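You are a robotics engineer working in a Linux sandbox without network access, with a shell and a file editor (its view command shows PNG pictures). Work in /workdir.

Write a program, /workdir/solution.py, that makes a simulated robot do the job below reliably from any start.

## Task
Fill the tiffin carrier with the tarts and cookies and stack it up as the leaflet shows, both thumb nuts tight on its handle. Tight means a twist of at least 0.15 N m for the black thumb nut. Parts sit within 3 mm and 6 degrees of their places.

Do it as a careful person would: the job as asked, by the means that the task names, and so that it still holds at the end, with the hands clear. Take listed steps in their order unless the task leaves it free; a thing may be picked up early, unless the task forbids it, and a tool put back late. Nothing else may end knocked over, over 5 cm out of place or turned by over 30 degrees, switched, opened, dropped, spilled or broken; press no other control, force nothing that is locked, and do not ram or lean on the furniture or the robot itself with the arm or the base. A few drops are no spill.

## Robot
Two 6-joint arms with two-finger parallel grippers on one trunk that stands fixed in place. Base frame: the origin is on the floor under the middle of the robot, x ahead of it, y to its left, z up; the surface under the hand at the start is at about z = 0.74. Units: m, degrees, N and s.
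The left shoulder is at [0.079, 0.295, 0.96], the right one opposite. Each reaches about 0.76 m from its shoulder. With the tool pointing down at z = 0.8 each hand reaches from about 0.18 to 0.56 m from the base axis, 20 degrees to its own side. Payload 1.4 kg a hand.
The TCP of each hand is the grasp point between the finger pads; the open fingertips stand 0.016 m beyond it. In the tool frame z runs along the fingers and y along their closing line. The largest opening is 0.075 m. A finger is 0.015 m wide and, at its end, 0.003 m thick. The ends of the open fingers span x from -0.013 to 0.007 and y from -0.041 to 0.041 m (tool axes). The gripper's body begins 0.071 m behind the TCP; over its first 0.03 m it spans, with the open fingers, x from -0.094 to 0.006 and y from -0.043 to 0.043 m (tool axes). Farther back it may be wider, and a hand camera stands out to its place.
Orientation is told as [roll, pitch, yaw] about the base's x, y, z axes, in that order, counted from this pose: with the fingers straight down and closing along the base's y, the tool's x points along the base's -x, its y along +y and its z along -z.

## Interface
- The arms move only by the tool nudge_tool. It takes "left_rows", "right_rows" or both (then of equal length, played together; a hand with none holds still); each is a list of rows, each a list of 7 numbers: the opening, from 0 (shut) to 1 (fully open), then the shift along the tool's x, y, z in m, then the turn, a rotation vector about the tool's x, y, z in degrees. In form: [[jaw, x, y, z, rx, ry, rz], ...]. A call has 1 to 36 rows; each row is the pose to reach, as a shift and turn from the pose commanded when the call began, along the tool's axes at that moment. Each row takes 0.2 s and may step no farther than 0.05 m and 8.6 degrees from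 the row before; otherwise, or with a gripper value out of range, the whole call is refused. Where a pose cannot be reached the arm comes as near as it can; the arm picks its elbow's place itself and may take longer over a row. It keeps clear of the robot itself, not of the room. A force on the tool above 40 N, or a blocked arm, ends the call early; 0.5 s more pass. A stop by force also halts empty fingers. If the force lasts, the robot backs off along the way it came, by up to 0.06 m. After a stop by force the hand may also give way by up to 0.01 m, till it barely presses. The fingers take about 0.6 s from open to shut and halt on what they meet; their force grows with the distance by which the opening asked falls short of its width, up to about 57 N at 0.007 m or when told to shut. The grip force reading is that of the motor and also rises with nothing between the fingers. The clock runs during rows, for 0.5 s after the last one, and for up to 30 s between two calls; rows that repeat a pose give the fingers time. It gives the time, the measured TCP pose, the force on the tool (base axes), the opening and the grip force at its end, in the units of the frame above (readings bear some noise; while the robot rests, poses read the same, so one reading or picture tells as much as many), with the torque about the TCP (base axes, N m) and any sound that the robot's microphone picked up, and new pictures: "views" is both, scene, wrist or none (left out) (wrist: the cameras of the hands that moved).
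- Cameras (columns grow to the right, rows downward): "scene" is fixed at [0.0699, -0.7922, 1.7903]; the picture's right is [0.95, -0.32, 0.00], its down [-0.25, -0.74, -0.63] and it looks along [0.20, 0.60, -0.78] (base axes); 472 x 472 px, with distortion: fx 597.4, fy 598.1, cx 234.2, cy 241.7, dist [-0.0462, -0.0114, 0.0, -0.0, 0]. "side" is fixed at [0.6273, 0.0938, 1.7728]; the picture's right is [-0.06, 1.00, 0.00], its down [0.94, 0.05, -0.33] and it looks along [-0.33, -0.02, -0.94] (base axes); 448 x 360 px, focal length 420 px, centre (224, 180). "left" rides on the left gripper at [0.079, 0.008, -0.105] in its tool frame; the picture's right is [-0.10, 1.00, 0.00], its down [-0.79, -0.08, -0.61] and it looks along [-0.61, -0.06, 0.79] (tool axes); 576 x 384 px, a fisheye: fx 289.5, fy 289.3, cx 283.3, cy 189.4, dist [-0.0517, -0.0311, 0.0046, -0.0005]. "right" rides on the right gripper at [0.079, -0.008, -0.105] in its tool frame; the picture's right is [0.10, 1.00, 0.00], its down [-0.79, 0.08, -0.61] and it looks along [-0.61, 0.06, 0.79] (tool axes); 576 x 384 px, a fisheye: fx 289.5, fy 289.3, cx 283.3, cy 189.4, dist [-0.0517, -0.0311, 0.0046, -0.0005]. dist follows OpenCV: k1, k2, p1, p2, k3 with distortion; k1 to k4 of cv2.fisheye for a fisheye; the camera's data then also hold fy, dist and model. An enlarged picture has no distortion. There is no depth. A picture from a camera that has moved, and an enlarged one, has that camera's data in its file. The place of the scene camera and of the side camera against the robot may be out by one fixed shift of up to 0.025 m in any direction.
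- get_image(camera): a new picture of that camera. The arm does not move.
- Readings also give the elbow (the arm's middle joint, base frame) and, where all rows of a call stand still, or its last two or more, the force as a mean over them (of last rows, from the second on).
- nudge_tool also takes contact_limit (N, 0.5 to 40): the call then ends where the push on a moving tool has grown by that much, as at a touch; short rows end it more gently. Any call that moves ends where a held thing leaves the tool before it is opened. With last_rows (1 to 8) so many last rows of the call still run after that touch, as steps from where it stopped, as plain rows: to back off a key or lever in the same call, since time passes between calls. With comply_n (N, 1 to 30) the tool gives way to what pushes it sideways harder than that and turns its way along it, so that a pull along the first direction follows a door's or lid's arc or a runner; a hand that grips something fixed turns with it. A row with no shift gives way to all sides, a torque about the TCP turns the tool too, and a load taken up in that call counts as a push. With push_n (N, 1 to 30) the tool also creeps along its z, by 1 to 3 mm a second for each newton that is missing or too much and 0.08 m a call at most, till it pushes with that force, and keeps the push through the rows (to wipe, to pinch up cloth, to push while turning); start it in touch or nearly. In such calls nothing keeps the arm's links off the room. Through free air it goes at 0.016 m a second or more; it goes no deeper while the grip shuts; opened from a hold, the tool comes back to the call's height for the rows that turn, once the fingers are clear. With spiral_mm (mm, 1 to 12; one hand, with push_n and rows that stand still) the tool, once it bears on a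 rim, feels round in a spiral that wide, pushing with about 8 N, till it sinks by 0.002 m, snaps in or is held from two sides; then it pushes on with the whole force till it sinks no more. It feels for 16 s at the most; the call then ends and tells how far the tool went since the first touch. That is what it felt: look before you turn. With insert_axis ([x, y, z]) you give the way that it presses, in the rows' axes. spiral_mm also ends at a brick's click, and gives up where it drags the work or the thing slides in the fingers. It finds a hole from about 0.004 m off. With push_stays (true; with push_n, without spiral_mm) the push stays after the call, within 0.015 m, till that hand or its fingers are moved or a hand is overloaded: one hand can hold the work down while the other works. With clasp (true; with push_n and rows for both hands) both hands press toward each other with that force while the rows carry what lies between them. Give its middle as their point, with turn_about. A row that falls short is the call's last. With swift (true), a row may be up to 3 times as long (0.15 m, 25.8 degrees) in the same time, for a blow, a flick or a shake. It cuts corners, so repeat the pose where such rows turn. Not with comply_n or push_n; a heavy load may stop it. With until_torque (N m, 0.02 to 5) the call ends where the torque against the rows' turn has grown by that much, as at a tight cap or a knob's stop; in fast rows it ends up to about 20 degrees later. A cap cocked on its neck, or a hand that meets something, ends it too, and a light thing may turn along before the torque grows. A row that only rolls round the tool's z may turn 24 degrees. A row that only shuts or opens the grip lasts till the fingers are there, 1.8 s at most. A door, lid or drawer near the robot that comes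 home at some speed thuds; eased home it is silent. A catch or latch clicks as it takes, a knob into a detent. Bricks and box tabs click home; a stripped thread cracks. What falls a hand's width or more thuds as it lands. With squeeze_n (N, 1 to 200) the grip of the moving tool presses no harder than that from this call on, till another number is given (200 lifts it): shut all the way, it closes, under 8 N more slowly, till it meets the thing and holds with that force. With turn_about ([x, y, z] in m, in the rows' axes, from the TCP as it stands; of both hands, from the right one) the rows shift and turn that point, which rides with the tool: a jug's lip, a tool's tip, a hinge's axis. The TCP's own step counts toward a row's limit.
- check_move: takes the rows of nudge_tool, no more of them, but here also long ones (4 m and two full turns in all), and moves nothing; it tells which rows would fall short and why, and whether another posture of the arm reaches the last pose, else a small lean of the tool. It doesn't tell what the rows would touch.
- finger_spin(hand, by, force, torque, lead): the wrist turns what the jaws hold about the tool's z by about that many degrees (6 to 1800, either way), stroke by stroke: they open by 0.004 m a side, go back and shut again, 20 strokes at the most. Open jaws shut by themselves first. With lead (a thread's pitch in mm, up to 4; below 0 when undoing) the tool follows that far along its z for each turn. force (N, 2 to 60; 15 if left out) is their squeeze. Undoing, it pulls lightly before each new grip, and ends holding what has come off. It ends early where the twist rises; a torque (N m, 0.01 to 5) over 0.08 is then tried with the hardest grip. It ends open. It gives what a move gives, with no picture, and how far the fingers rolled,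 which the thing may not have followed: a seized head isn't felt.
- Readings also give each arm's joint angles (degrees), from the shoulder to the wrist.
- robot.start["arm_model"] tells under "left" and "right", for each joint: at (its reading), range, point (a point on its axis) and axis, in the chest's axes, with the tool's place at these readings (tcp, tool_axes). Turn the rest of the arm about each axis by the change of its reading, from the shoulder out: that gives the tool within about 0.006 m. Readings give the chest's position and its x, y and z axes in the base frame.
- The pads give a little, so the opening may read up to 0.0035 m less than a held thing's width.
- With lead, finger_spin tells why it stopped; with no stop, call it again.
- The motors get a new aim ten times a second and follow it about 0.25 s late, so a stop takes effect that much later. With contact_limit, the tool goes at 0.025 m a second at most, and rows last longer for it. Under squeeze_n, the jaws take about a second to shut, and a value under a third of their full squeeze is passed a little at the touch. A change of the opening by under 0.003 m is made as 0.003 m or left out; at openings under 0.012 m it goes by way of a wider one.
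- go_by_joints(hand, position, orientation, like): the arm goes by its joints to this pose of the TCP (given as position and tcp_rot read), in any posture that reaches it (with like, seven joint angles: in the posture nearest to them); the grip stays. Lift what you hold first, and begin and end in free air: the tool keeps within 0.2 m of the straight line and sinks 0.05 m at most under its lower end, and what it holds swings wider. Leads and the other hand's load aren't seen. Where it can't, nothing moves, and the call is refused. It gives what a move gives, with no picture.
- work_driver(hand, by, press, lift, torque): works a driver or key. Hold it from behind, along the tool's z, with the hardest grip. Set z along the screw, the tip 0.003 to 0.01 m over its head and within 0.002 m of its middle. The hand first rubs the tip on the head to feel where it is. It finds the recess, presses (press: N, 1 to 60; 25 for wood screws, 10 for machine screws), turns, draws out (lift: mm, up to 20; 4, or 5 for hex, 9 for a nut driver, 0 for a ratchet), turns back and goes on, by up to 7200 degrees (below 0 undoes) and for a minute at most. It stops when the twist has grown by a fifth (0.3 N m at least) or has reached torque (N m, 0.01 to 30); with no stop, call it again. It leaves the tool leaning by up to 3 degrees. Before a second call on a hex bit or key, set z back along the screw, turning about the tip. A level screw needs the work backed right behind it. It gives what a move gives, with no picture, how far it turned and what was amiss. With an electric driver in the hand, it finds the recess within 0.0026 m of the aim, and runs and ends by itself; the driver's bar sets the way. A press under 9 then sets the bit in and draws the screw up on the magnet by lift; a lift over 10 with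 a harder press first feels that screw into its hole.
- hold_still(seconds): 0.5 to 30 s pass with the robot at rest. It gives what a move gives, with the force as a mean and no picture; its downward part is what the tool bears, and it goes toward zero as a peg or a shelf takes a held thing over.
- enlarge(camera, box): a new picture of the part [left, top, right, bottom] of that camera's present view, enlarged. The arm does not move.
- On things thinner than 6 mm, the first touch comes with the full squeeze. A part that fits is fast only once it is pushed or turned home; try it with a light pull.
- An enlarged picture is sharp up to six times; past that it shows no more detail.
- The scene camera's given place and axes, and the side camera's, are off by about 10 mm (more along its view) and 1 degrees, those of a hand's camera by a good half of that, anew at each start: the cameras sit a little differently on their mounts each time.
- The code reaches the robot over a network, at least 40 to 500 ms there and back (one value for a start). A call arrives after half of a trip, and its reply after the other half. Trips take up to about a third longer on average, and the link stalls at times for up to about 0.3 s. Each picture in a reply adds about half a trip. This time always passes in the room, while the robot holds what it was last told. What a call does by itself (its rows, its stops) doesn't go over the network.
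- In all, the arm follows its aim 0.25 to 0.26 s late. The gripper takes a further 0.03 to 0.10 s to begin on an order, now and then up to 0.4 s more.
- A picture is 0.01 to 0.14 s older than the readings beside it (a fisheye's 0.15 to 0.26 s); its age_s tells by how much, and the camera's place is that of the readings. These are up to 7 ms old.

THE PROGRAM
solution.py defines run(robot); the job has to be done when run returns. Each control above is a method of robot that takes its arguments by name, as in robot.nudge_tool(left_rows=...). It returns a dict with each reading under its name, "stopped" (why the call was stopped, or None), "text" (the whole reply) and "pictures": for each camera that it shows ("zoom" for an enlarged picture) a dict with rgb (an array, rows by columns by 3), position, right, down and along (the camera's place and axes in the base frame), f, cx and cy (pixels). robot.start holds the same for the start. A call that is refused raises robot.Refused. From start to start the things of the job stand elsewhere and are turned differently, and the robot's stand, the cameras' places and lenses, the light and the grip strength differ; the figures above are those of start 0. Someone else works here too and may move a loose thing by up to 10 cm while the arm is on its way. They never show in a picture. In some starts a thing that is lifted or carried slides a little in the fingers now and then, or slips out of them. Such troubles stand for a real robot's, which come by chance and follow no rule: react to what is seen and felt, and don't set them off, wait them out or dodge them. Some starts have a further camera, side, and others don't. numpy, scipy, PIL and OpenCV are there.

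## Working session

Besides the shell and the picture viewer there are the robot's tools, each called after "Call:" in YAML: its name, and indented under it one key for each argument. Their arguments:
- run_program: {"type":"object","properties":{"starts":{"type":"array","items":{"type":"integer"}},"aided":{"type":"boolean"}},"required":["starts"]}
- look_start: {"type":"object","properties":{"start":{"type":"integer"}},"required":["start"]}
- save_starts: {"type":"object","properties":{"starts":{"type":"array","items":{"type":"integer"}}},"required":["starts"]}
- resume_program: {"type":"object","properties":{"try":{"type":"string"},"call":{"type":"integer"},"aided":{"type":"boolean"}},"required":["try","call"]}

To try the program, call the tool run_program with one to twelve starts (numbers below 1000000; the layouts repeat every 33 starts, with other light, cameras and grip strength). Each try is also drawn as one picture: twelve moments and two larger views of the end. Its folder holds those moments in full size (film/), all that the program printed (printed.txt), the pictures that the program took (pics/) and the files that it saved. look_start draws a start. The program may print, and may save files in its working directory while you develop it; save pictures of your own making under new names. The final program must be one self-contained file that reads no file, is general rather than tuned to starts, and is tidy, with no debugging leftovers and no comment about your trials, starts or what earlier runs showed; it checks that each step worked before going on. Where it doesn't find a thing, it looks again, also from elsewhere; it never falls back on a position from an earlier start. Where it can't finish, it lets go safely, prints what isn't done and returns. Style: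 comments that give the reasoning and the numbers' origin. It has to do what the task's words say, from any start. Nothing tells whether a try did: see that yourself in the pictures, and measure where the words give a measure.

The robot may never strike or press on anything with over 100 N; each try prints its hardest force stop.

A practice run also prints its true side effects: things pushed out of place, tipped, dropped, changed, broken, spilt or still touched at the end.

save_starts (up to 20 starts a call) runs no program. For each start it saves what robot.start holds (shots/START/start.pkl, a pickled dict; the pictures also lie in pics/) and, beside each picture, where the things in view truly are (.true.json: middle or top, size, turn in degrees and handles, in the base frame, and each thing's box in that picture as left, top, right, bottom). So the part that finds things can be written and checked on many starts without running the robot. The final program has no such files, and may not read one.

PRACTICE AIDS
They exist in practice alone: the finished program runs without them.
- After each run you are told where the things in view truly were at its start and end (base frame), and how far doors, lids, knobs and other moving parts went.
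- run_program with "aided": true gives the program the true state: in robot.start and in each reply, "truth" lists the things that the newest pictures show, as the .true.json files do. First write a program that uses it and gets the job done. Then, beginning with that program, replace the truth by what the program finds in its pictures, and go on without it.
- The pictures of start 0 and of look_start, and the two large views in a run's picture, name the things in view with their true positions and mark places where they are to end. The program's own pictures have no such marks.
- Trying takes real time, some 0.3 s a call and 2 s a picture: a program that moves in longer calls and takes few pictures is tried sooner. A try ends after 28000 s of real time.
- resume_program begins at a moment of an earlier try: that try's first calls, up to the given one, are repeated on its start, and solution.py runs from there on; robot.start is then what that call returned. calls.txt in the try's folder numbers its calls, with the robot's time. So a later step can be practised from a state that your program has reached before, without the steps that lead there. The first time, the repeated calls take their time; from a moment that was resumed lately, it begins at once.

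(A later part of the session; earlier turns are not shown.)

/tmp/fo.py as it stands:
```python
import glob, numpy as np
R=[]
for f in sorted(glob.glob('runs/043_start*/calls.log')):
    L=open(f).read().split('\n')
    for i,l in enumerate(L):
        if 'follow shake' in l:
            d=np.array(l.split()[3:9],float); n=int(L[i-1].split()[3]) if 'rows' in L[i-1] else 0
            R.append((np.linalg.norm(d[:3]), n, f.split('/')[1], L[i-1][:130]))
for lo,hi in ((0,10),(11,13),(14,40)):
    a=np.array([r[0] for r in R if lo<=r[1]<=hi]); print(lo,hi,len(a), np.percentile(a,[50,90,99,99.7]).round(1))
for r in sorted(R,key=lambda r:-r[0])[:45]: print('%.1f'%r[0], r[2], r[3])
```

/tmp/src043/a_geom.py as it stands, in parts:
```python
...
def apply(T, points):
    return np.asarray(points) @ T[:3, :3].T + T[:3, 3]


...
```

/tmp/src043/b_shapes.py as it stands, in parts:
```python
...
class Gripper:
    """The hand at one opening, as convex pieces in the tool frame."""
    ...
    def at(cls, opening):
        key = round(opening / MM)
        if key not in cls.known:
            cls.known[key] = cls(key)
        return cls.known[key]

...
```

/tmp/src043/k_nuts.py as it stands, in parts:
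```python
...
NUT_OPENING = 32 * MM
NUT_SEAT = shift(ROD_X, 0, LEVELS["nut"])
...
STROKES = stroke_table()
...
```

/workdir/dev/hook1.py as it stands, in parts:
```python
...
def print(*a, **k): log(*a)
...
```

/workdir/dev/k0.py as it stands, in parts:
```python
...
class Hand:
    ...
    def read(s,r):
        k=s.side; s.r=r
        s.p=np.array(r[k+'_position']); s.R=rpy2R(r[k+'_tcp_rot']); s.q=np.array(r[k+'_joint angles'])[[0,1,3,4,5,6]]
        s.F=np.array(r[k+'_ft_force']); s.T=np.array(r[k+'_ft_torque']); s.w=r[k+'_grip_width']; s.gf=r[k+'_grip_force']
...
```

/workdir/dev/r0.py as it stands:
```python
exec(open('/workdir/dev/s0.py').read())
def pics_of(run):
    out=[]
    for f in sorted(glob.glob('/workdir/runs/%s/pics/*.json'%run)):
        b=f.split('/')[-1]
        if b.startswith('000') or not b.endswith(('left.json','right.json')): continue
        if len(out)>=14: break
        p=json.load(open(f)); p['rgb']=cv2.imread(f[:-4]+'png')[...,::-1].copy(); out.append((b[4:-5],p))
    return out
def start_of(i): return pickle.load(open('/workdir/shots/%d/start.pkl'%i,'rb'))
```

```bash
cd /workdir; sed -i "s/for r in sorted(R,key=lambda r:-r\[0\])\[:45\]/for r in sorted([r for r in R if r[0]<90 and r[2][-2:] not in ('77',)],key=lambda r:-r[0])[:40]/" /tmp/fo.py; python /tmp/fo.py | tail -40; awk '/^ 12[23][0-9] pick/{f=1} f{print; n++} n>40{exit}' runs/043_start74/log.txt | cut -c1-330; grep -A1 -E "^12(3[0-9]|4[0-2]) " runs/043_start74/calls.log | cut -c1-170
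```

```text
45.9 043_start69 701 left rows 13 pos [0.5684, -0.0049, 0.7919] rot [-9.1, -29.2, -45.5] F [-0.7, 0.7, -2.6] w 24.7 gf 3.9 
45.6 043_start83 770 right rows 16 pos [0.4383, 0.0016, 0.7915] rot [5.4, -56.7, -5.5] F [0.5, 1.7, 1.1] w 40.8 gf 0.1 
43.4 043_start69 887 left rows 14 pos [0.5702, -0.0036, 0.7952] rot [-8.7, -29.2, -45.2] F [1.3, -0.5, -1.4] w 26.5 gf 1.6 
42.6 043_start69 258 left rows 15 pos [0.5244, -0.0142, 0.7984] rot [-4.5, -18.3, 27.3] F [-0.9, 0.7, 0.0] w 34.7 gf 0.0 
40.2 043_start92 885 left rows 11 pos [0.5636, 0.0683, 0.8398] rot [-10.0, -19.6, -30.9] F [-3.2, 1.9, 7.0] w 25.2 gf 1.4 
40.1 043_start69 800 left rows 12 pos [0.569, -0.0009, 0.7974] rot [-8.3, -28.6, -45.5] F [7.4, -3.3, 0.4] w 25.3 gf 2.7 
39.9 043_start69 700 left rows 11 pos [0.5714, -0.0051, 0.7973] rot [-8.8, -29.7, -45.7] F [-2.6, 1.8, 1.5] w 24.7 gf 3.5 
38.5 043_start69 510 left rows 15 pos [0.5073, -0.0059, 0.8404] rot [-5.5, -19.3, 42.2] F [-2.4, 2.5, -1.4] w 35.8 gf 0.1 
36.6 043_start92 966 left rows 16 pos [0.5602, 0.0688, 0.8282] rot [-10.2, -18.2, -30.4] F [-2.7, 0.4, 8.1] w 25.2 gf 2.7 
34.9 043_start69 356 left rows 15 pos [0.5277, -0.0158, 0.8047] rot [-5.7, -18.9, 27.6] F [-27.5, 19.2, -3.4] w 34.7 gf 0.1 
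34.2 043_start83 851 right rows 11 pos [0.4378, 0.0014, 0.7838] rot [-3.8, -55.4, -4.5] F [1.5, 1.2, 0.9] w 40.2 gf 0.1 
33.7 043_start69 358 left rows 15 pos [0.5251, -0.0145, 0.7992] rot [-4.8, -18.4, 27.1] F [5.6, -4.8, -1.4] w 34.7 gf 0.1 
31.8 043_start69 734 left rows 15 pos [0.57, -0.0022, 0.7946] rot [-9.5, -29.6, -46.6] F [-0.9, 0.8, -3.5] w 34.7 gf 0.0 
30.5 043_start69 799 left rows 10 pos [0.5762, -0.0047, 0.803] rot [-8.3, -30.8, -45.6] F [7.6, -4.3, -2.2] w 25.3 gf 3.3 
29.7 043_start83 847 right rows 15 pos [0.4309, 0.002, 0.7828] rot [-3.8, -54.0, -4.2] F [1.6, -2.4, 18.6] w 40.5 gf 1.1 
27.4 043_start83 848 right rows 12 pos [0.4314, 0.002, 0.78] rot [-4.3, -53.7, -3.3] F [1.0, -3.4, 25.1] w 40.5 gf 1.2 
26.3 043_start83 764 right rows 15 pos [0.4358, 0.0032, 0.7919] rot [4.2, -53.5, -3.7] F [-0.2, -0.2, 3.9] w 40.8 gf 0.0 
25.6 043_start83 765 right rows 12 pos [0.4354, 0.0038, 0.7912] rot [4.6, -53.3, -3.8] F [0.1, -0.7, 7.1] w 40.8 gf 0.3 
24.8 043_start83 766 right rows 12 pos [0.435, 0.0037, 0.7905] rot [4.3, -53.5, -3.9] F [0.7, -1.5, 10.4] w 40.8 gf 0.1 
24.2 043_start98 1336 right rows 17 pos [0.376, -0.4101, 0.8309] rot [1.1, 24.0, -134.6] F [-7.7, -0.7, 15.0] w 37.4 gf 0.1 
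23.8 043_start98 1340 right rows 14 pos [0.371, -0.4122, 0.8291] rot [0.6, 18.6, -135.0] F [-9.3, -1.9, 16.7] w 37.4 gf 0.0 
23.5 043_start83 767 right rows 12 pos [0.4343, 0.0034, 0.7894] rot [4.5, -53.3, -3.7] F [1.4, -1.6, 14.3] w 40.8 gf 0.6 
23.4 043_start69 311 left rows 14 pos [0.5374, -0.0214, 0.7902] rot [-7.3, -20.2, 28.0] F [2.1, -1.1, 0.8] w 34.7 gf 0.1 
23.0 043_start69 204 right rows 16 pos [0.5493, -0.0144, 0.7986] rot [-7.5, -26.3, 33.0] F [-7.4, -4.8, -2.5] w 39.4 gf 0.0 
22.4 043_start70 225 right rows 16 pos [0.4817, 0.0612, 0.8183] rot [-11.0, -28.3, 34.4] F [1.2, 0.7, 0.1] w 35.7 gf 0.1 
21.9 043_start69 724 left rows 16 pos [0.5502, 0.0499, 0.8275] rot [-0.7, 10.4, 88.3] F [-4.1, 0.5, 0.2] w 74.6 gf 0.1 
21.6 043_start83 768 right rows 12 pos [0.4326, 0.0029, 0.7885] rot [3.6, -53.1, -2.5] F [2.5, -2.6, 17.0] w 40.8 gf 0.5 
20.9 043_start89 59 left rows 16 pos [0.3712, 0.1676, 0.9205] rot [-1.9, -34.6, -3.8] F [-1.5, 0.9, -0.4] w 16.5 gf 0.1 
20.3 043_start74 144 left rows 10 pos [0.5515, 0.026, 0.8051] rot [-11.5, -18.1, -24.9] F [-0.1, -0.8, -2.3] w 24.8 gf 3.1 
20.3 043_start78 58 left rows 16 pos [0.5898, 0.1405, 0.9323] rot [-3.1, -37.7, -18.5] F [1.1, -0.4, -0.6] w 16.7 gf 0.0 
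20.1 043_start83 849 right rows 12 pos [0.4302, 0.0007, 0.7728] rot [-4.3, -52.8, -3.1] F [2.0, -3.5, 28.7] w 40.5 gf 1.2 
18.9 043_start92 529 left rows 11 pos [0.5434, 0.0786, 0.7987] rot [-11.4, -12.4, -30.1] F [-0.7, -1.2, 1.3] w 25.0 gf 2.9 
18.9 043_start83 850 right rows 11 pos [0.4299, 0.0011, 0.7717] rot [-4.0, -52.1, -3.1] F [1.9, -6.3, 32.4] w 40.8 gf 2.1 
18.1 043_start68 553 left rows 11 pos [0.5494, 0.0588, 0.8248] rot [-5.6, -17.1, -35.9] F [3.0, -1.6, 0.2] w 26.5 gf 1.7 
17.9 043_start83 835 right rows 13 pos [0.4581, -0.0256, 0.8192] rot [-0.3, 11.8, -43.9] F [-3.7, -1.4, 4.1] w 74.4 gf 0.0 
17.7 043_start68 555 left rows 11 pos [0.5398, 0.0619, 0.8031] rot [-6.5, -13.5, -37.0] F [1.4, -1.2, -0.7] w 26.5 gf 1.2 
17.4 043_start92 540 left rows 16 pos [0.5519, 0.0732, 0.8366] rot [-11.2, -16.6, -30.3] F [3.3, -0.4, -1.9] w 35.0 gf 0.0 
17.4 043_start98 1342 right rows 17 pos [0.3708, -0.4158, 0.7585] rot [1.0, 18.6, -134.5] F [-2.3, -0.4, 5.5] w 37.8 gf 0.1 
17.2 043_start83 841 right rows 15 pos [0.4326, 0.001, 0.7857] rot [-2.8, -52.2, -5.0] F [-0.4, -0.5, 2.7] w 40.2 gf 0.4 
16.4 043_start92 528 left rows 13 pos [0.5442, 0.0778, 0.8023] rot [-11.3, -12.9, -30.1] F [-3.7, 1.3, 1.2] w 25.0 gf 3.3 
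 1224 pick nut at 288.3 -90.7 740.0 lean 0 right cost 3.5 yaw 75 tilt -30 -> 535.8 -23.6 858.3 lean 1 yaw -85 tilt -29
   1227 examine nut doubt 0.02 -> nut lean 1 score 0.80 lead 0.40 d -0.2 1.4 1.5 (0.2s)
 1227 pick nut at 287.9 -89.0 741.6 lean 1 right cost 3.1 yaw 75 tilt -29 -> 535.8 -23.6 858.3 lean 1 yaw -85 tilt -29
   1229 fit nut 0.84 d 0.2 -0.5 -0.5 0.3 0.0 -0.0
   1231 fit nut 0.83 d -0.3 0.6 0.4 0.2 0.0 -0.0
   1234 fit nut 0.81 d 0.5 0.1 -0.0 0.2 -0.0 -0.0
   1235 grip 0.0 -> 22.4 F 27.6
   1237 fit nut 0.89 d 0.8 -1.7 -0.1 0.0 -0.0 0.0
      in hand 1.2 -0.9 1.9 -0.0 0.2 -0.1
  [1238 nudge_tool] right hand out of reach, approached as far as the arm can: row 10 (row 10: joint 4 at its end (1 is at the shoulder); short by 0.008 m and 0.0 degrees)
  [1239 nudge_tool] right hand out of reach, approached as far as the arm can: row 1 (row 1: joint 4 at its end (1 is at the shoulder); short by 0.008 m and 2.0 degrees)
  [1240 nudge_tool] right hand out of reach, approached as far as the arm can: row 2 (row 2: joint 4 at its end (1 is at the shoulder); short by 0.01 m and 4.0 degrees)
   1241 fit base 0.72 d -2.0 -1.4 -6.5 0.0 0.3 0.3
   1241 fit nut 0.93 d -0.2 0.2 -0.1 0.0 0.0 0.0
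      in hand 1.0 -0.7 2.0 -0.0 0.2 -0.1
       TRUE base [0.531, 0.043] -85.0 offs 1.2 1.2 2.0 0.7 0.3 0.7 2.5 1.4 1.7 0.3 1.7 0.9
  [1242 nudge_tool] right hand out of reach, approached as far as the arm can: row 2 (row 2: joint 4 at its end (1 is at the shoulder); short by 0.005 m and 2.0 degrees)
  [1243 nudge_tool] right hand out of reach, approached as far as the arm can: row 2 (row 2: joint 4 at its end (1 is at the shoulder); short by 0.011 m and 4.0 degrees)
  [1244 nudge_tool] right hand out of reach, approached as far as the arm can: row 3 (row 3: joint 4 at its end (1 is at the shoulder); short by 0.008 m and 3.0 degrees)
  [1245 nudge_tool] right hand out of reach, approached as far as the arm can: row 2 (row 2: joint 4 at its end (1 is at the shoulder); short by 0.009 m and 3.0 degrees)
  [1246 nudge_tool] right hand out of reach, approached as far as the arm can: row 2 (row 2: joint 4 at its end (1 is at the shoulder); short by 0.011 m and 4.0 degrees)
  [1247 nudge_tool] right hand out of reach, approached as far as the arm can: row 2 (row 2: joint 4 at its end (1 is at the shoulder); short by 0.011 m and 4.0 degrees)
   1248 fit base 0.00 d 0.0 0.0 0.0 0.0 0.0 0.0  FAILED
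Setback with putting on the nuts: the carrier is not at its place.
===== recover [] 1248
   1249 grip 0.0 -> 22.4 F 27.0
   1250 fit nut 0.89 d -0.2 0.0 0.4 -0.0 0.0 0.0
      in hand 1.3 -0.5 1.7 -0.0 0.2 -0.1
   1252 fit nut 0.90 d 1.1 -0.3 0.0 0.0 0.0 -0.0
      in hand 2.0 -1.3 2.1 -0.0 0.2 -0.1
   1254 grip 30.7 -> 30.4 F 0.1
 stock 532.0 42.0 95.0 nut 372.0 -2.0 740.0 0.02; cashew 652.0 504.0 740.0 0.80; chocolate 584.0 -558.0 740.0 0.76
   1300 fit base 0.72 d -1.8 -2.1 3.1 -0.6 0.3 -0.2
   1300 fit nut 0.84 d -0.4 -0.0 1.0 0.0 -0.0 -0.0
      nut left 117.91 carrier 530.2 39.9 743.1 0.4 0.6 94.8 TRUE base [0.531, 0.043] -85.0 offs 1.2 1.2 2.0 0.3 0.7 2.5 1.4 1.7 0.3 1.7 0.9
   1304 fit base 0.63 d 1.2 2.4 0.6 0.7 -0.6 1.0
   1304 fit nut 0.18 d -0.1 0.0 -7.4 0.0 -0.0 0.0  FAILED
      nut right 118.00 carrier 531.4 42.3 743.7 -0.6 -0.6 95.7 TRUE base [0.531, 0.043] -85.0 offs 1.2 1.2 2.0 0.3 0.7 2.5 1.4 1.7 0.3 1.7 0.9
===== start_nut [] 1304
 1304 pick nut at 372.0 -2.0 740.0 lean 0 right cost 3.9 yaw 120 tilt -30 -> 536.8 -24.8 855.0 lean 1 yaw -84 tilt -31
   1308 examine nut doubt 0.02 -> nut lean 1 score 0.84 lead 0.40 d 0.3 0.5 2.1 (0.4s)
1230 right rows 15 pos [0.2888, -0.0798, 0.7767] rot [1.0, 28.8, 76.7] F [1.1, -0.3, 0.5] w 38.2 gf 0.1 
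      follow shake off 0.1 0.4 1.3 0.0 -0.3 0.2
1232 right rows 13 pos [0.288, -0.0814, 0.7604] rot [1.5, 29.3, 76.7] F [0.5, 0.4, -0.1] w 38.2 gf 0.2 
      follow shake off -0.4 -1.7 -1.3 -0.3 0.2 -0.1
1233 right rows 10 pos [0.2888, -0.0797, 0.7624] rot [1.3, 28.9, 76.6] F [-1.7, -1.7, 1.1] w 38.2 gf 0.0 
      follow shake off 0.4 0.1 0.6 0.1 -0.0 -0.1
1235 right rows 3 pos [0.2892, -0.0792, 0.7627] rot [1.2, 28.8, 76.6] F [0.9, 1.6, -0.3] w 22.4 gf 27.6 {'squeeze_n': 30}
1236 right rows 8 pos [0.2899, -0.0786, 0.8058] rot [1.3, 28.9, 76.7] F [-0.1, 1.0, -0.9] w 22.4 gf 27.5 
      follow  off 0.4 0.3 -1.8 -0.1 0.1 0.1
1238 right rows 11 pos [0.184, -0.1773, 0.9572] rot [1.3, 28.3, 76.8] F [2.0, 3.4, -0.4] w 22.4 gf 27.5 
      follow  off 3.2 3.0 -14.3 0.6 -0.2 0.1
1239 right rows 26 pos [0.1832, -0.1777, 0.9573] rot [1.2, 28.3, 76.4] F [1.1, 1.1, -0.8] w 22.4 gf 27.9 
      follow  off -342.1 -161.8 -10.1 -0.2 -0.1 159.9
1240 right rows 36 pos [0.1856, -0.1784, 0.9571] rot [1.1, 28.1, 74.5] F [-1.2, -1.3, -0.8] w 22.4 gf 27.7 
      follow shake off -353.0 -169.7 49.7 -0.4 -0.3 158.1
1242 right rows 34 pos [0.1948, -0.1754, 0.953] rot [1.5, 28.3, 70.5] F [-0.5, -1.2, -0.9] w 22.4 gf 27.7 
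      follow shake off -343.9 -163.5 52.9 0.6 -1.1 153.5
```

```bash
cd /workdir; grep -A1 -E "^(5[6-9]|60) " runs/043_start89/calls.log | cut -c1-170; grep -E "^ +\[?(5[6-9]|60) " runs/043_start89/log.txt | cut -c1-300;  grep -A1 -E "^(5[6-9]|60) " runs/043_start78/calls.log | cut -c1-170; grep -E "^ +\[?(5[6-9]|60) " runs/043_start78/log.txt | cut -c1-300; grep -A1 -E "^(22[2-6]) " runs/043_start70/calls.log | cut -c1-170; grep -E "^ +\[?(22[2-6]) " runs/043_start70/log.txt | cut -c1-300; cat runs/043_start*/log.txt | grep -oE "nudge_tool\] .*" | sed -E 's/[0-9]+(\.[0-9]+)?/N/g' | cut -c1-150 | sort | uniq -c | sort -rn | head -30
```

```text
57 left rows 11 pos [0.3547, 0.1821, 0.8581] rot [2.5, -29.3, -6.4] F [-1.5, 0.2, -4.1] w 5.6 gf 57.0 
      follow  off 4.1 -3.7 3.3 -0.3 -0.3 -0.2
58 left rows 3 pos [0.3618, 0.1769, 0.8607] rot [1.0, -31.1, -5.5] F [-1.2, 0.9, -2.8] w 16.6 gf 0.2 
59 left rows 16 pos [0.3712, 0.1676, 0.9205] rot [-1.9, -34.6, -3.8] F [-1.5, 0.9, -0.4] w 16.5 gf 0.1 
      follow shake off 10.2 -10.0 15.3 -2.7 -3.3 0.1
   56 fit base 0.61 d 0.2 0.6 0.1 -0.1 -0.2 0.1
   58 grip 17.0 -> 16.6 F 0.2
   60 fit base 0.63 d 5.5 -6.6 2.0 -0.2 -0.1 -2.1
 60 pick green at 401.0 541.4 740.0 lean 0 left cost 1.9 yaw 39 tilt 0 -> 361.5 113.4 750.0 lean 0 yaw -2 tilt 0
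56 left rows 11 pos [0.5726, 0.1531, 0.8584] rot [-1.1, -31.3, -19.2] F [-0.4, -0.6, -4.3] w 5.8 gf 53.8 
      follow  off 5.7 -3.3 6.9 -0.3 -0.9 0.1
57 left rows 3 pos [0.5831, 0.1457, 0.8694] rot [-2.7, -35.0, -18.9] F [-1.0, 1.0, -2.2] w 16.7 gf 0.0 
58 left rows 16 pos [0.5898, 0.1405, 0.9323] rot [-3.1, -37.7, -18.5] F [1.1, -0.4, -0.6] w 16.7 gf 0.0 
      follow shake off 6.8 -5.4 18.3 -1.2 -2.4 0.2
60 left rows 24 pos [0.4187, 0.4011, 0.8038] rot [-0.7, -29.8, -5.6] F [0.1, 0.3, -0.2] w 19.6 gf 0.0 
      follow shake off -1.3 -0.6 -1.0 -0.2 0.2 0.0
   57 grip 17.0 -> 16.7 F 0.0
   59 fit base 0.56 d 6.6 -2.0 4.9 -0.3 -0.6 -0.1
 59 pick green at 410.1 410.7 740.0 lean 0 left cost 3.5 yaw -6 tilt 30 -> 578.5 94.0 752.9 lean 1 yaw -0 tilt 31
222 right rows 4 pos [0.4912, 0.0711, 0.7891] rot [-10.1, -32.3, 33.8] F [2.1, 2.4, 1.1] w 23.7 gf 5.1 
224 right rows 3 pos [0.4912, 0.0722, 0.7889] rot [-9.8, -32.5, 33.6] F [3.3, 2.9, 2.3] w 35.5 gf 0.0 
225 right rows 16 pos [0.4817, 0.0612, 0.8183] rot [-11.0, -28.3, 34.4] F [1.2, 0.7, 0.1] w 35.7 gf 0.1 
      follow shake off -10.4 -11.8 -15.9 -3.2 2.9 0.2
   223 fit base 0.65 d -8.5 -7.5 -0.8 -0.1 -0.2 -1.2
   223 fit pineapple 0.44 d 9.9 2.3 0.1 -0.1 0.0 -0.0
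   224 grip 35.4 -> 35.5 F 0.0
   226 fit base 0.73 d -2.3 -4.1 1.9 0.4 -0.3 -0.1
   226 fit pineapple 0.34 d -3.7 -2.0 -0.0 -0.0 0.1 0.0  FAILED
     88 nudge_tool] right hand out of reach, approached as far as the arm can: row N (row N: the arm would meet the robot's body; short by N m and N degrees)
     21 nudge_tool] right hand out of reach, approached as far as the arm can: row N (row N: the arm would meet the other arm; short by N m and N degrees)
     12 nudge_tool] stopped in row N (left hand): the force on the tool passed its limit at N N (the readings are from after the stop); the commanded pose is 
      9 nudge_tool] right hand out of reach, approached as far as the arm can: row N (row N: joint N at its end (N is at the shoulder); short by N m and N deg
      5 nudge_tool] stopped in row N (left hand): the arm was blocked; the commanded pose is now the measured one
      3 nudge_tool] stopped in row N (left hand): the held thing left the tool; the commanded pose is now the measured one
      2 nudge_tool] the right forearm leant on something, up to N N
      2 nudge_tool] stopped in row N (right hand): the arm was blocked (hand on something outside); the commanded pose is now the measured one
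      1 nudge_tool] stopped in row N (left hand): the force on the tool changed by as much as was asked; the commanded pose now lies on the row's line, as far
      1 nudge_tool] right hand out of reach, approached as far as the arm can: row N (row N: the arm would meet the other arm; short by N m and N degrees) | s
      1 nudge_tool] right hand out of reach, approached as far as the arm can: row N (row N: the arm can't take that pose from this posture; short by N m and 
      1 nudge_tool] heard: thud, thud
```

```bash
cd /workdir; grep -l "leant" runs/043_start*/log.txt; grep -c "other arm" runs/043_start*/log.txt | grep -v ":0"; awk '/===== run_down/{f=1} f{print; n++} n>70{exit}' runs/043_start70/log.txt | grep -v "fit \|nut left\|nut right" | cut -c1-250; awk '/===== tighten/{f=1} f{print; n++} n>70{exit}' runs/043_start70/log.txt | grep -v "fit \|nut left\|nut right" | cut -c1-250
```

```text
runs/043_start71/log.txt
runs/043_start70/log.txt:12
runs/043_start71/log.txt:4
runs/043_start74/log.txt:6
===== run_down [] 998
    stroke right yaw 81 tilt 35 .. yaw -9 tilt 35
    stroke right yaw 81 tilt 35 .. yaw -9 tilt 35
    stroke left yaw 6 tilt 35 .. yaw -92 tilt 36
    stroke left yaw 6 tilt 35 .. yaw -91 tilt 35
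    stroke right yaw 81 tilt 35 .. yaw -9 tilt 35
  [1055 nudge_tool] right hand out of reach, approached as far as the arm can: row 13 (row 13: the arm would meet the other arm; short by 0.002 m and 10.0 degrees)
    stroke left yaw 6 tilt 35 .. yaw -92 tilt 35
    stroke right yaw 81 tilt 35 .. yaw -9 tilt 35
  [1079 nudge_tool] right hand out of reach, approached as far as the arm can: row 13 (row 13: the arm would meet the other arm; short by 0.001 m and 6.0 degrees)
    stroke left yaw 5 tilt 35 .. yaw -93 tilt 36
    stroke right yaw 87 tilt 35 .. yaw -10 tilt 35
  [1102 nudge_tool] right hand out of reach, approached as far as the arm can: row 14 (row 14: the arm would meet the other arm; short by 0.001 m and 8.0 degrees)
    stroke left yaw 4 tilt 35 .. yaw -94 tilt 36
    stroke right yaw 86 tilt 35 .. yaw -11 tilt 35
  [1124 nudge_tool] right hand out of reach, approached as far as the arm can: row 14 (row 14: the arm would meet the other arm; short by 0.001 m and 6.0 degrees)
    stroke left yaw 4 tilt 35 .. yaw -94 tilt 36
      twist left 0.020 w 23.2 yaw -94 tilt 35 F -4.3 -0.6 -1.2
    stroke right yaw 86 tilt 35 .. yaw -11 tilt 35
  [1134 nudge_tool] right hand out of reach, approached as far as the arm can: row 14 (row 14: the arm would meet the other arm; short by 0.001 m and 7.0 degrees)
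    stroke right yaw 86 tilt 35 .. yaw -11 tilt 35
  [1140 nudge_tool] right hand out of reach, approached as far as the arm can: row 14 (row 14: the arm would meet the other arm; short by 0.001 m and 8.0 degrees)
      twist right 0.040 w 22.6 yaw -2 tilt 35 F 1.5 2.2 -0.1
===== tighten [] 1223
    stroke left yaw -19 tilt 35 .. yaw -71 tilt 35
   1233 grip 0.0 -> 22.9 F 13.3
    stroke right yaw 64 tilt 35 .. yaw 11 tilt 35
   1243 grip 0.0 -> 23.2 F 12.9
   1244 grip 0.0 -> 22.6 F 41.9
      twist left 0.220 w 22.6 yaw -25 tilt 36 F -0.2 0.0 0.3
      twist left 0.240 w 22.6 yaw -32 tilt 36 F -2.5 1.1 1.0
      twist left 0.390 w 22.8 yaw -40 tilt 36 F -5.5 -1.2 0.3
    stroke left yaw -19 tilt 35 .. yaw -71 tilt 36
   1252 grip 0.0 -> 23.1 F 12.3
   1253 grip 0.0 -> 22.8 F 41.7
      twist right 0.120 w 22.6 yaw 58 tilt 35 F 2.2 1.1 0.8
      twist right 0.260 w 22.3 yaw 51 tilt 35 F 2.5 1.4 0.4
      twist right 0.320 w 22.2 yaw 44 tilt 35 F 3.0 1.7 -0.8
    stroke right yaw 63 tilt 35 .. yaw 11 tilt 35
   1263 grip 0.0 -> 23.4 F 14.2
   1264 grip 0.0 -> 22.6 F 41.7
      twist left 0.270 w 22.3 yaw -24 tilt 36 F 0.2 -0.9 0.2
      twist left 0.330 w 22.3 yaw -31 tilt 36 F 0.2 -1.0 -0.3
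    stroke left yaw -19 tilt 35 .. yaw -71 tilt 35
   1273 grip 0.0 -> 23.2 F 14.0
   1274 grip 32.0 -> 32.3 F 0.1
   1276 grip 32.0 -> 32.4 F 0.1
The carrier is filled and stacked, and both nuts are tight.
```

```bash
cd /workdir; grep -B6 -A3 "leant" runs/043_start71/log.txt | cut -c1-300; grep -B2 "other arm" runs/043_start7[14]/log.txt | grep -v "fit " | cut -c1-230; cat > /tmp/t1.py <<'EOF'
exec(open('/workdir/dev/r0.py').read())
hand = Gripper.at(NUT_OPENING)
for tilt,(poses,clear) in STROKES.items():
    print(tilt, [(int(360-7.5*k), round(apply(NUT_SEAT@T, hand.corners)[:,0].min()*1000)) for k,T in enumerate(poses) if clear[k]])
EOF
OMP_NUM_THREADS=1 python /tmp/t1.py
```

```text
      nut right 114.37 carrier 470.1 129.0 744.5 0.2 0.2 -88.8 TRUE base [0.465, 0.135] 91.0 offs 0.7 1.9 2.0 2.7 1.0 2.3 1.7 2.2 1.1 2.5 1.6 0.7
   1495 fit base 0.59 d -0.5 0.1 -0.5 0.3 -0.1 -0.1
   1495 fit nut 0.58 d -0.0 0.1 0.8 -0.1 -0.0 -0.0
      nut right 115.12 carrier 469.7 129.1 744.0 0.1 0.3 -88.9 TRUE base [0.465, 0.135] 91.0 offs 0.7 1.9 2.0 2.7 1.0 2.3 1.7 2.2 1.1 2.5 1.6 0.7
    stroke right yaw 91 tilt 35 .. yaw -6 tilt 35
  [1499 nudge_tool] right hand out of reach, approached as far as the arm can: row 14 (row 14: the arm would meet the other arm; short by 0.001 m and 8.0 degrees)
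  [1505 nudge_tool] the right forearm leant on something, up to 4 N
   1507 fit base 0.71 d -1.2 -0.6 -1.3 -0.2 -0.5 0.3
   1507 fit nut 0.81 d 0.0 -0.0 -0.1 0.0 -0.0 0.0
      nut left 114.21 carrier 468.5 128.5 742.7 0.5 -0.2 -88.6 TRUE base [0.465, 0.135] 91.0 offs 1.7 2.0 1.1 2.7 2.3 2.3 2.7 2.2 1.9 2.0 2.3 1.3
--
    stroke right yaw 85 tilt 35 .. yaw -5 tilt 35
  [1545 nudge_tool] right hand out of reach, approached as far as the arm can: row 13 (row 13: the arm would meet the other arm; short by 0.001 m and 10.0 degrees)
   1549 fit base 0.54 d -7.4 -6.5 -7.1 -0.4 0.8 1.5
   1549 fit nut 0.61 d -0.1 -0.0 -0.7 0.0 0.0 -0.0
      nut right 112.14 carrier 467.4 122.9 736.7 -0.8 -0.3 -85.6 TRUE base [0.468, 0.134] 94.0 offs 1.1 1.1 1.1 2.2 0.7 1.7 1.8 1.5 1.1 2.5 2.1 0.9
    stroke right yaw 87 tilt 35 .. yaw -3 tilt 34
  [1553 nudge_tool] the right forearm leant on something, up to 6 N
      twist right 0.200 w 22.9 yaw -1 tilt 32 F -4.1 -4.4 -0.6
   1558 fit base 0.70 d 4.3 5.4 5.9 -0.3 -0.2 -0.5
   1558 fit nut 0.71 d 0.0 -0.2 -0.1 0.0 -0.0 0.0
runs/043_start71/log.txt-      nut right 115.55 carrier 469.9 129.4 744.1 0.3 0.3 -88.5 TRUE base [0.465, 0.136] 92.0 offs 1.2 1.2 1.2 2.5 1.1 1.8 2.1 2.7 1.2 2.6 1.1 1.2
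runs/043_start71/log.txt-    stroke right yaw 92 tilt 35 .. yaw -6 tilt 35
runs/043_start71/log.txt:  [1472 nudge_tool] right hand out of reach, approached as far as the arm can: row 14 (row 14: the arm would meet the other arm; short by 0.001 m and 7.0 degrees)
--
runs/043_start71/log.txt-      nut right 115.12 carrier 469.7 129.1 744.0 0.1 0.3 -88.9 TRUE base [0.465, 0.135] 91.0 offs 0.7 1.9 2.0 2.7 1.0 2.3 1.7 2.2 1.1 2.5 1.6 0.7
runs/043_start71/log.txt-    stroke right yaw 91 tilt 35 .. yaw -6 tilt 35
runs/043_start71/log.txt:  [1499 nudge_tool] right hand out of reach, approached as far as the arm can: row 14 (row 14: the arm would meet the other arm; short by 0.001 m and 8.0 degrees)
--
runs/043_start71/log.txt-      nut right 113.99 carrier 471.9 129.3 744.5 0.2 0.3 -88.4 TRUE base [0.465, 0.135] 92.0 offs 2.1 1.8 0.5 3.2 1.8 1.8 2.1 2.7 2.1 1.8 1.8 1.8
runs/043_start71/log.txt-    stroke right yaw 92 tilt 35 .. yaw -6 tilt 35
runs/043_start71/log.txt:  [1522 nudge_tool] right hand out of reach, approached as far as the arm can: row 14 (row 14: the arm would meet the other arm; short by 0.001 m and 7.0 degrees)
--
runs/043_start71/log.txt-      nut right 113.33 carrier 474.7 129.4 743.8 0.4 -0.1 -87.1 TRUE base [0.467, 0.134] 93.0 offs 1.4 1.8 1.2 2.4 1.2 2.6 2.4 1.9 1.8 2.5 2.2 1.0
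runs/043_start71/log.txt-    stroke right yaw 85 tilt 35 .. yaw -5 tilt 35
runs/043_start71/log.txt:  [1545 nudge_tool] right hand out of reach, approached as far as the arm can: row 13 (row 13: the arm would meet the other arm; short by 0.001 m and 10.0 degrees)
--
runs/043_start74/log.txt-      nut right 118.16 carrier 532.2 41.4 743.7 -0.6 -0.4 95.5 TRUE base [0.531, 0.043] -85.0 offs 1.2 1.2 2.0 1.2 0.7 1.2 1.2 0.7 0.3 1.7 0.9
runs/043_start74/log.txt-    stroke right yaw 88 tilt 35 .. yaw -2 tilt 36
runs/043_start74/log.txt:  [1370 nudge_tool] right hand out of reach, approached as far as the arm can: row 13 (row 13: the arm would meet the other arm; short by 0.001 m and 6.0 degrees)
--
runs/043_start74/log.txt-      nut right 115.25 carrier 533.9 39.3 743.7 -0.6 -0.3 96.4 TRUE base [0.532, 0.042] -83.0 offs 1.9 1.9 2.0 1.9 0.6 1.9 1.0 1.8 0.4 2.3 1.3
runs/043_start74/log.txt-    stroke right yaw 89 tilt 35 .. yaw -1 tilt 36
runs/043_start74/log.txt:  [1423 nudge_tool] right hand out of reach, approached as far as the arm can: row 13 (row 13: the arm would meet the other arm; short by 0.001 m and 6.0 degrees)
--
runs/043_start74/log.txt-      nut right 114.55 carrier 534.0 40.7 744.2 -0.5 -0.6 96.7 TRUE base [0.532, 0.043] -83.0 offs 0.9 1.9 1.3 1.0 1.0 2.3 1.0 1.6 0.9 1.9 1.2
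runs/043_start74/log.txt-    stroke right yaw 82 tilt 36 .. yaw -1 tilt 35
runs/043_start74/log.txt:  [1454 nudge_tool] right hand out of reach, approached as far as the arm can: row 12 (row 12: the arm would meet the other arm; short by 0.001 m and 5.0 degrees)
--
runs/043_start74/log.txt-      nut right 113.44 carrier 534.5 39.5 743.6 -0.8 -0.5 97.1 TRUE base [0.532, 0.042] -83.0 offs 1.9 0.9 2.0 0.9 0.6 1.9 0.9 1.8 0.4 1.7 0.4
runs/043_start74/log.txt-    stroke right yaw 90 tilt 36 .. yaw -0 tilt 36
runs/043_start74/log.txt:  [1466 nudge_tool] right hand out of reach, approached as far as the arm can: row 13 (row 13: the arm would meet the other arm; short by 0.0 m and 3.0 degrees)
--
runs/043_start74/log.txt-      nut right 112.60 carrier 534.5 40.8 743.3 -0.6 -0.8 97.9 TRUE base [0.533, 0.042] -82.0 offs 1.2 2.2 2.1 1.6 1.0 2.2 1.2 2.0 1.0 2.4 0.8
runs/043_start74/log.txt-    stroke right yaw 83 tilt 36 .. yaw 0 tilt 36
runs/043_start74/log.txt:  [1492 nudge_tool] right hand out of reach, approached as far as the arm can: row 12 (row 12: the arm would meet the other arm; short by 0.001 m and 4.0 degrees)
--
runs/043_start74/log.txt-      nut right 112.04 carrier 535.5 39.6 743.6 -0.8 -0.5 98.1 TRUE base [0.533, 0.042] -82.0 offs 1.5 1.6 1.3 0.2 1.0 2.4 1.6 2.0 0.2 1.5 1.3
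runs/043_start74/log.txt-    stroke right yaw 83 tilt 36 .. yaw 1 tilt 36
runs/043_start74/log.txt:  [1522 nudge_tool] right hand out of reach, approached as far as the arm can: row 12 (row 12: the arm would meet the other arm; short by 0.001 m and 4.0 degrees)
35 [(277, 10), (270, 19), (262, 15), (255, 12), (247, 10), (240, 9), (232, 8), (225, 9), (217, 9), (210, 10), (202, 12), (195, 15), (187, 19), (180, 23), (172, 19), (165, 15), (157, 12), (150, 10), (142, 9), (135, 9), (127, 8), (120, 9), (112, 10), (105, 12), (97, 15), (90, 19), (82, 10)]
42 [(277, 9), (270, 19), (262, 17), (255, 16), (247, 15), (240, 16), (232, 17), (225, 18), (217, 19), (210, 21), (202, 24), (195, 27), (187, 31), (180, 36), (172, 31), (165, 27), (157, 24), (150, 21), (142, 19), (135, 18), (127, 17), (120, 16), (112, 15), (105, 16), (97, 17), (90, 19), (82, 9)]
50 [(277, 7), (270, 19), (262, 19), (255, 20), (247, 22), (240, 24), (232, 27), (225, 29), (217, 31), (210, 34), (202, 38), (195, 42), (187, 46), (180, 51), (172, 46), (165, 42), (157, 38), (150, 34), (142, 31), (135, 29), (127, 27), (120, 24), (112, 22), (105, 20), (97, 19), (90, 19), (82, 7)]
60 [(277, 6), (270, 19), (262, 22), (255, 26), (247, 30), (240, 35), (232, 39), (225, 42), (217, 46), (210, 49), (202, 51), (195, 53), (187, 55), (180, 57), (172, 55), (165, 53), (157, 51), (150, 49), (142, 46), (135, 42), (127, 39), (120, 35), (112, 30), (105, 26), (97, 22), (90, 19), (82, 6)]
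```

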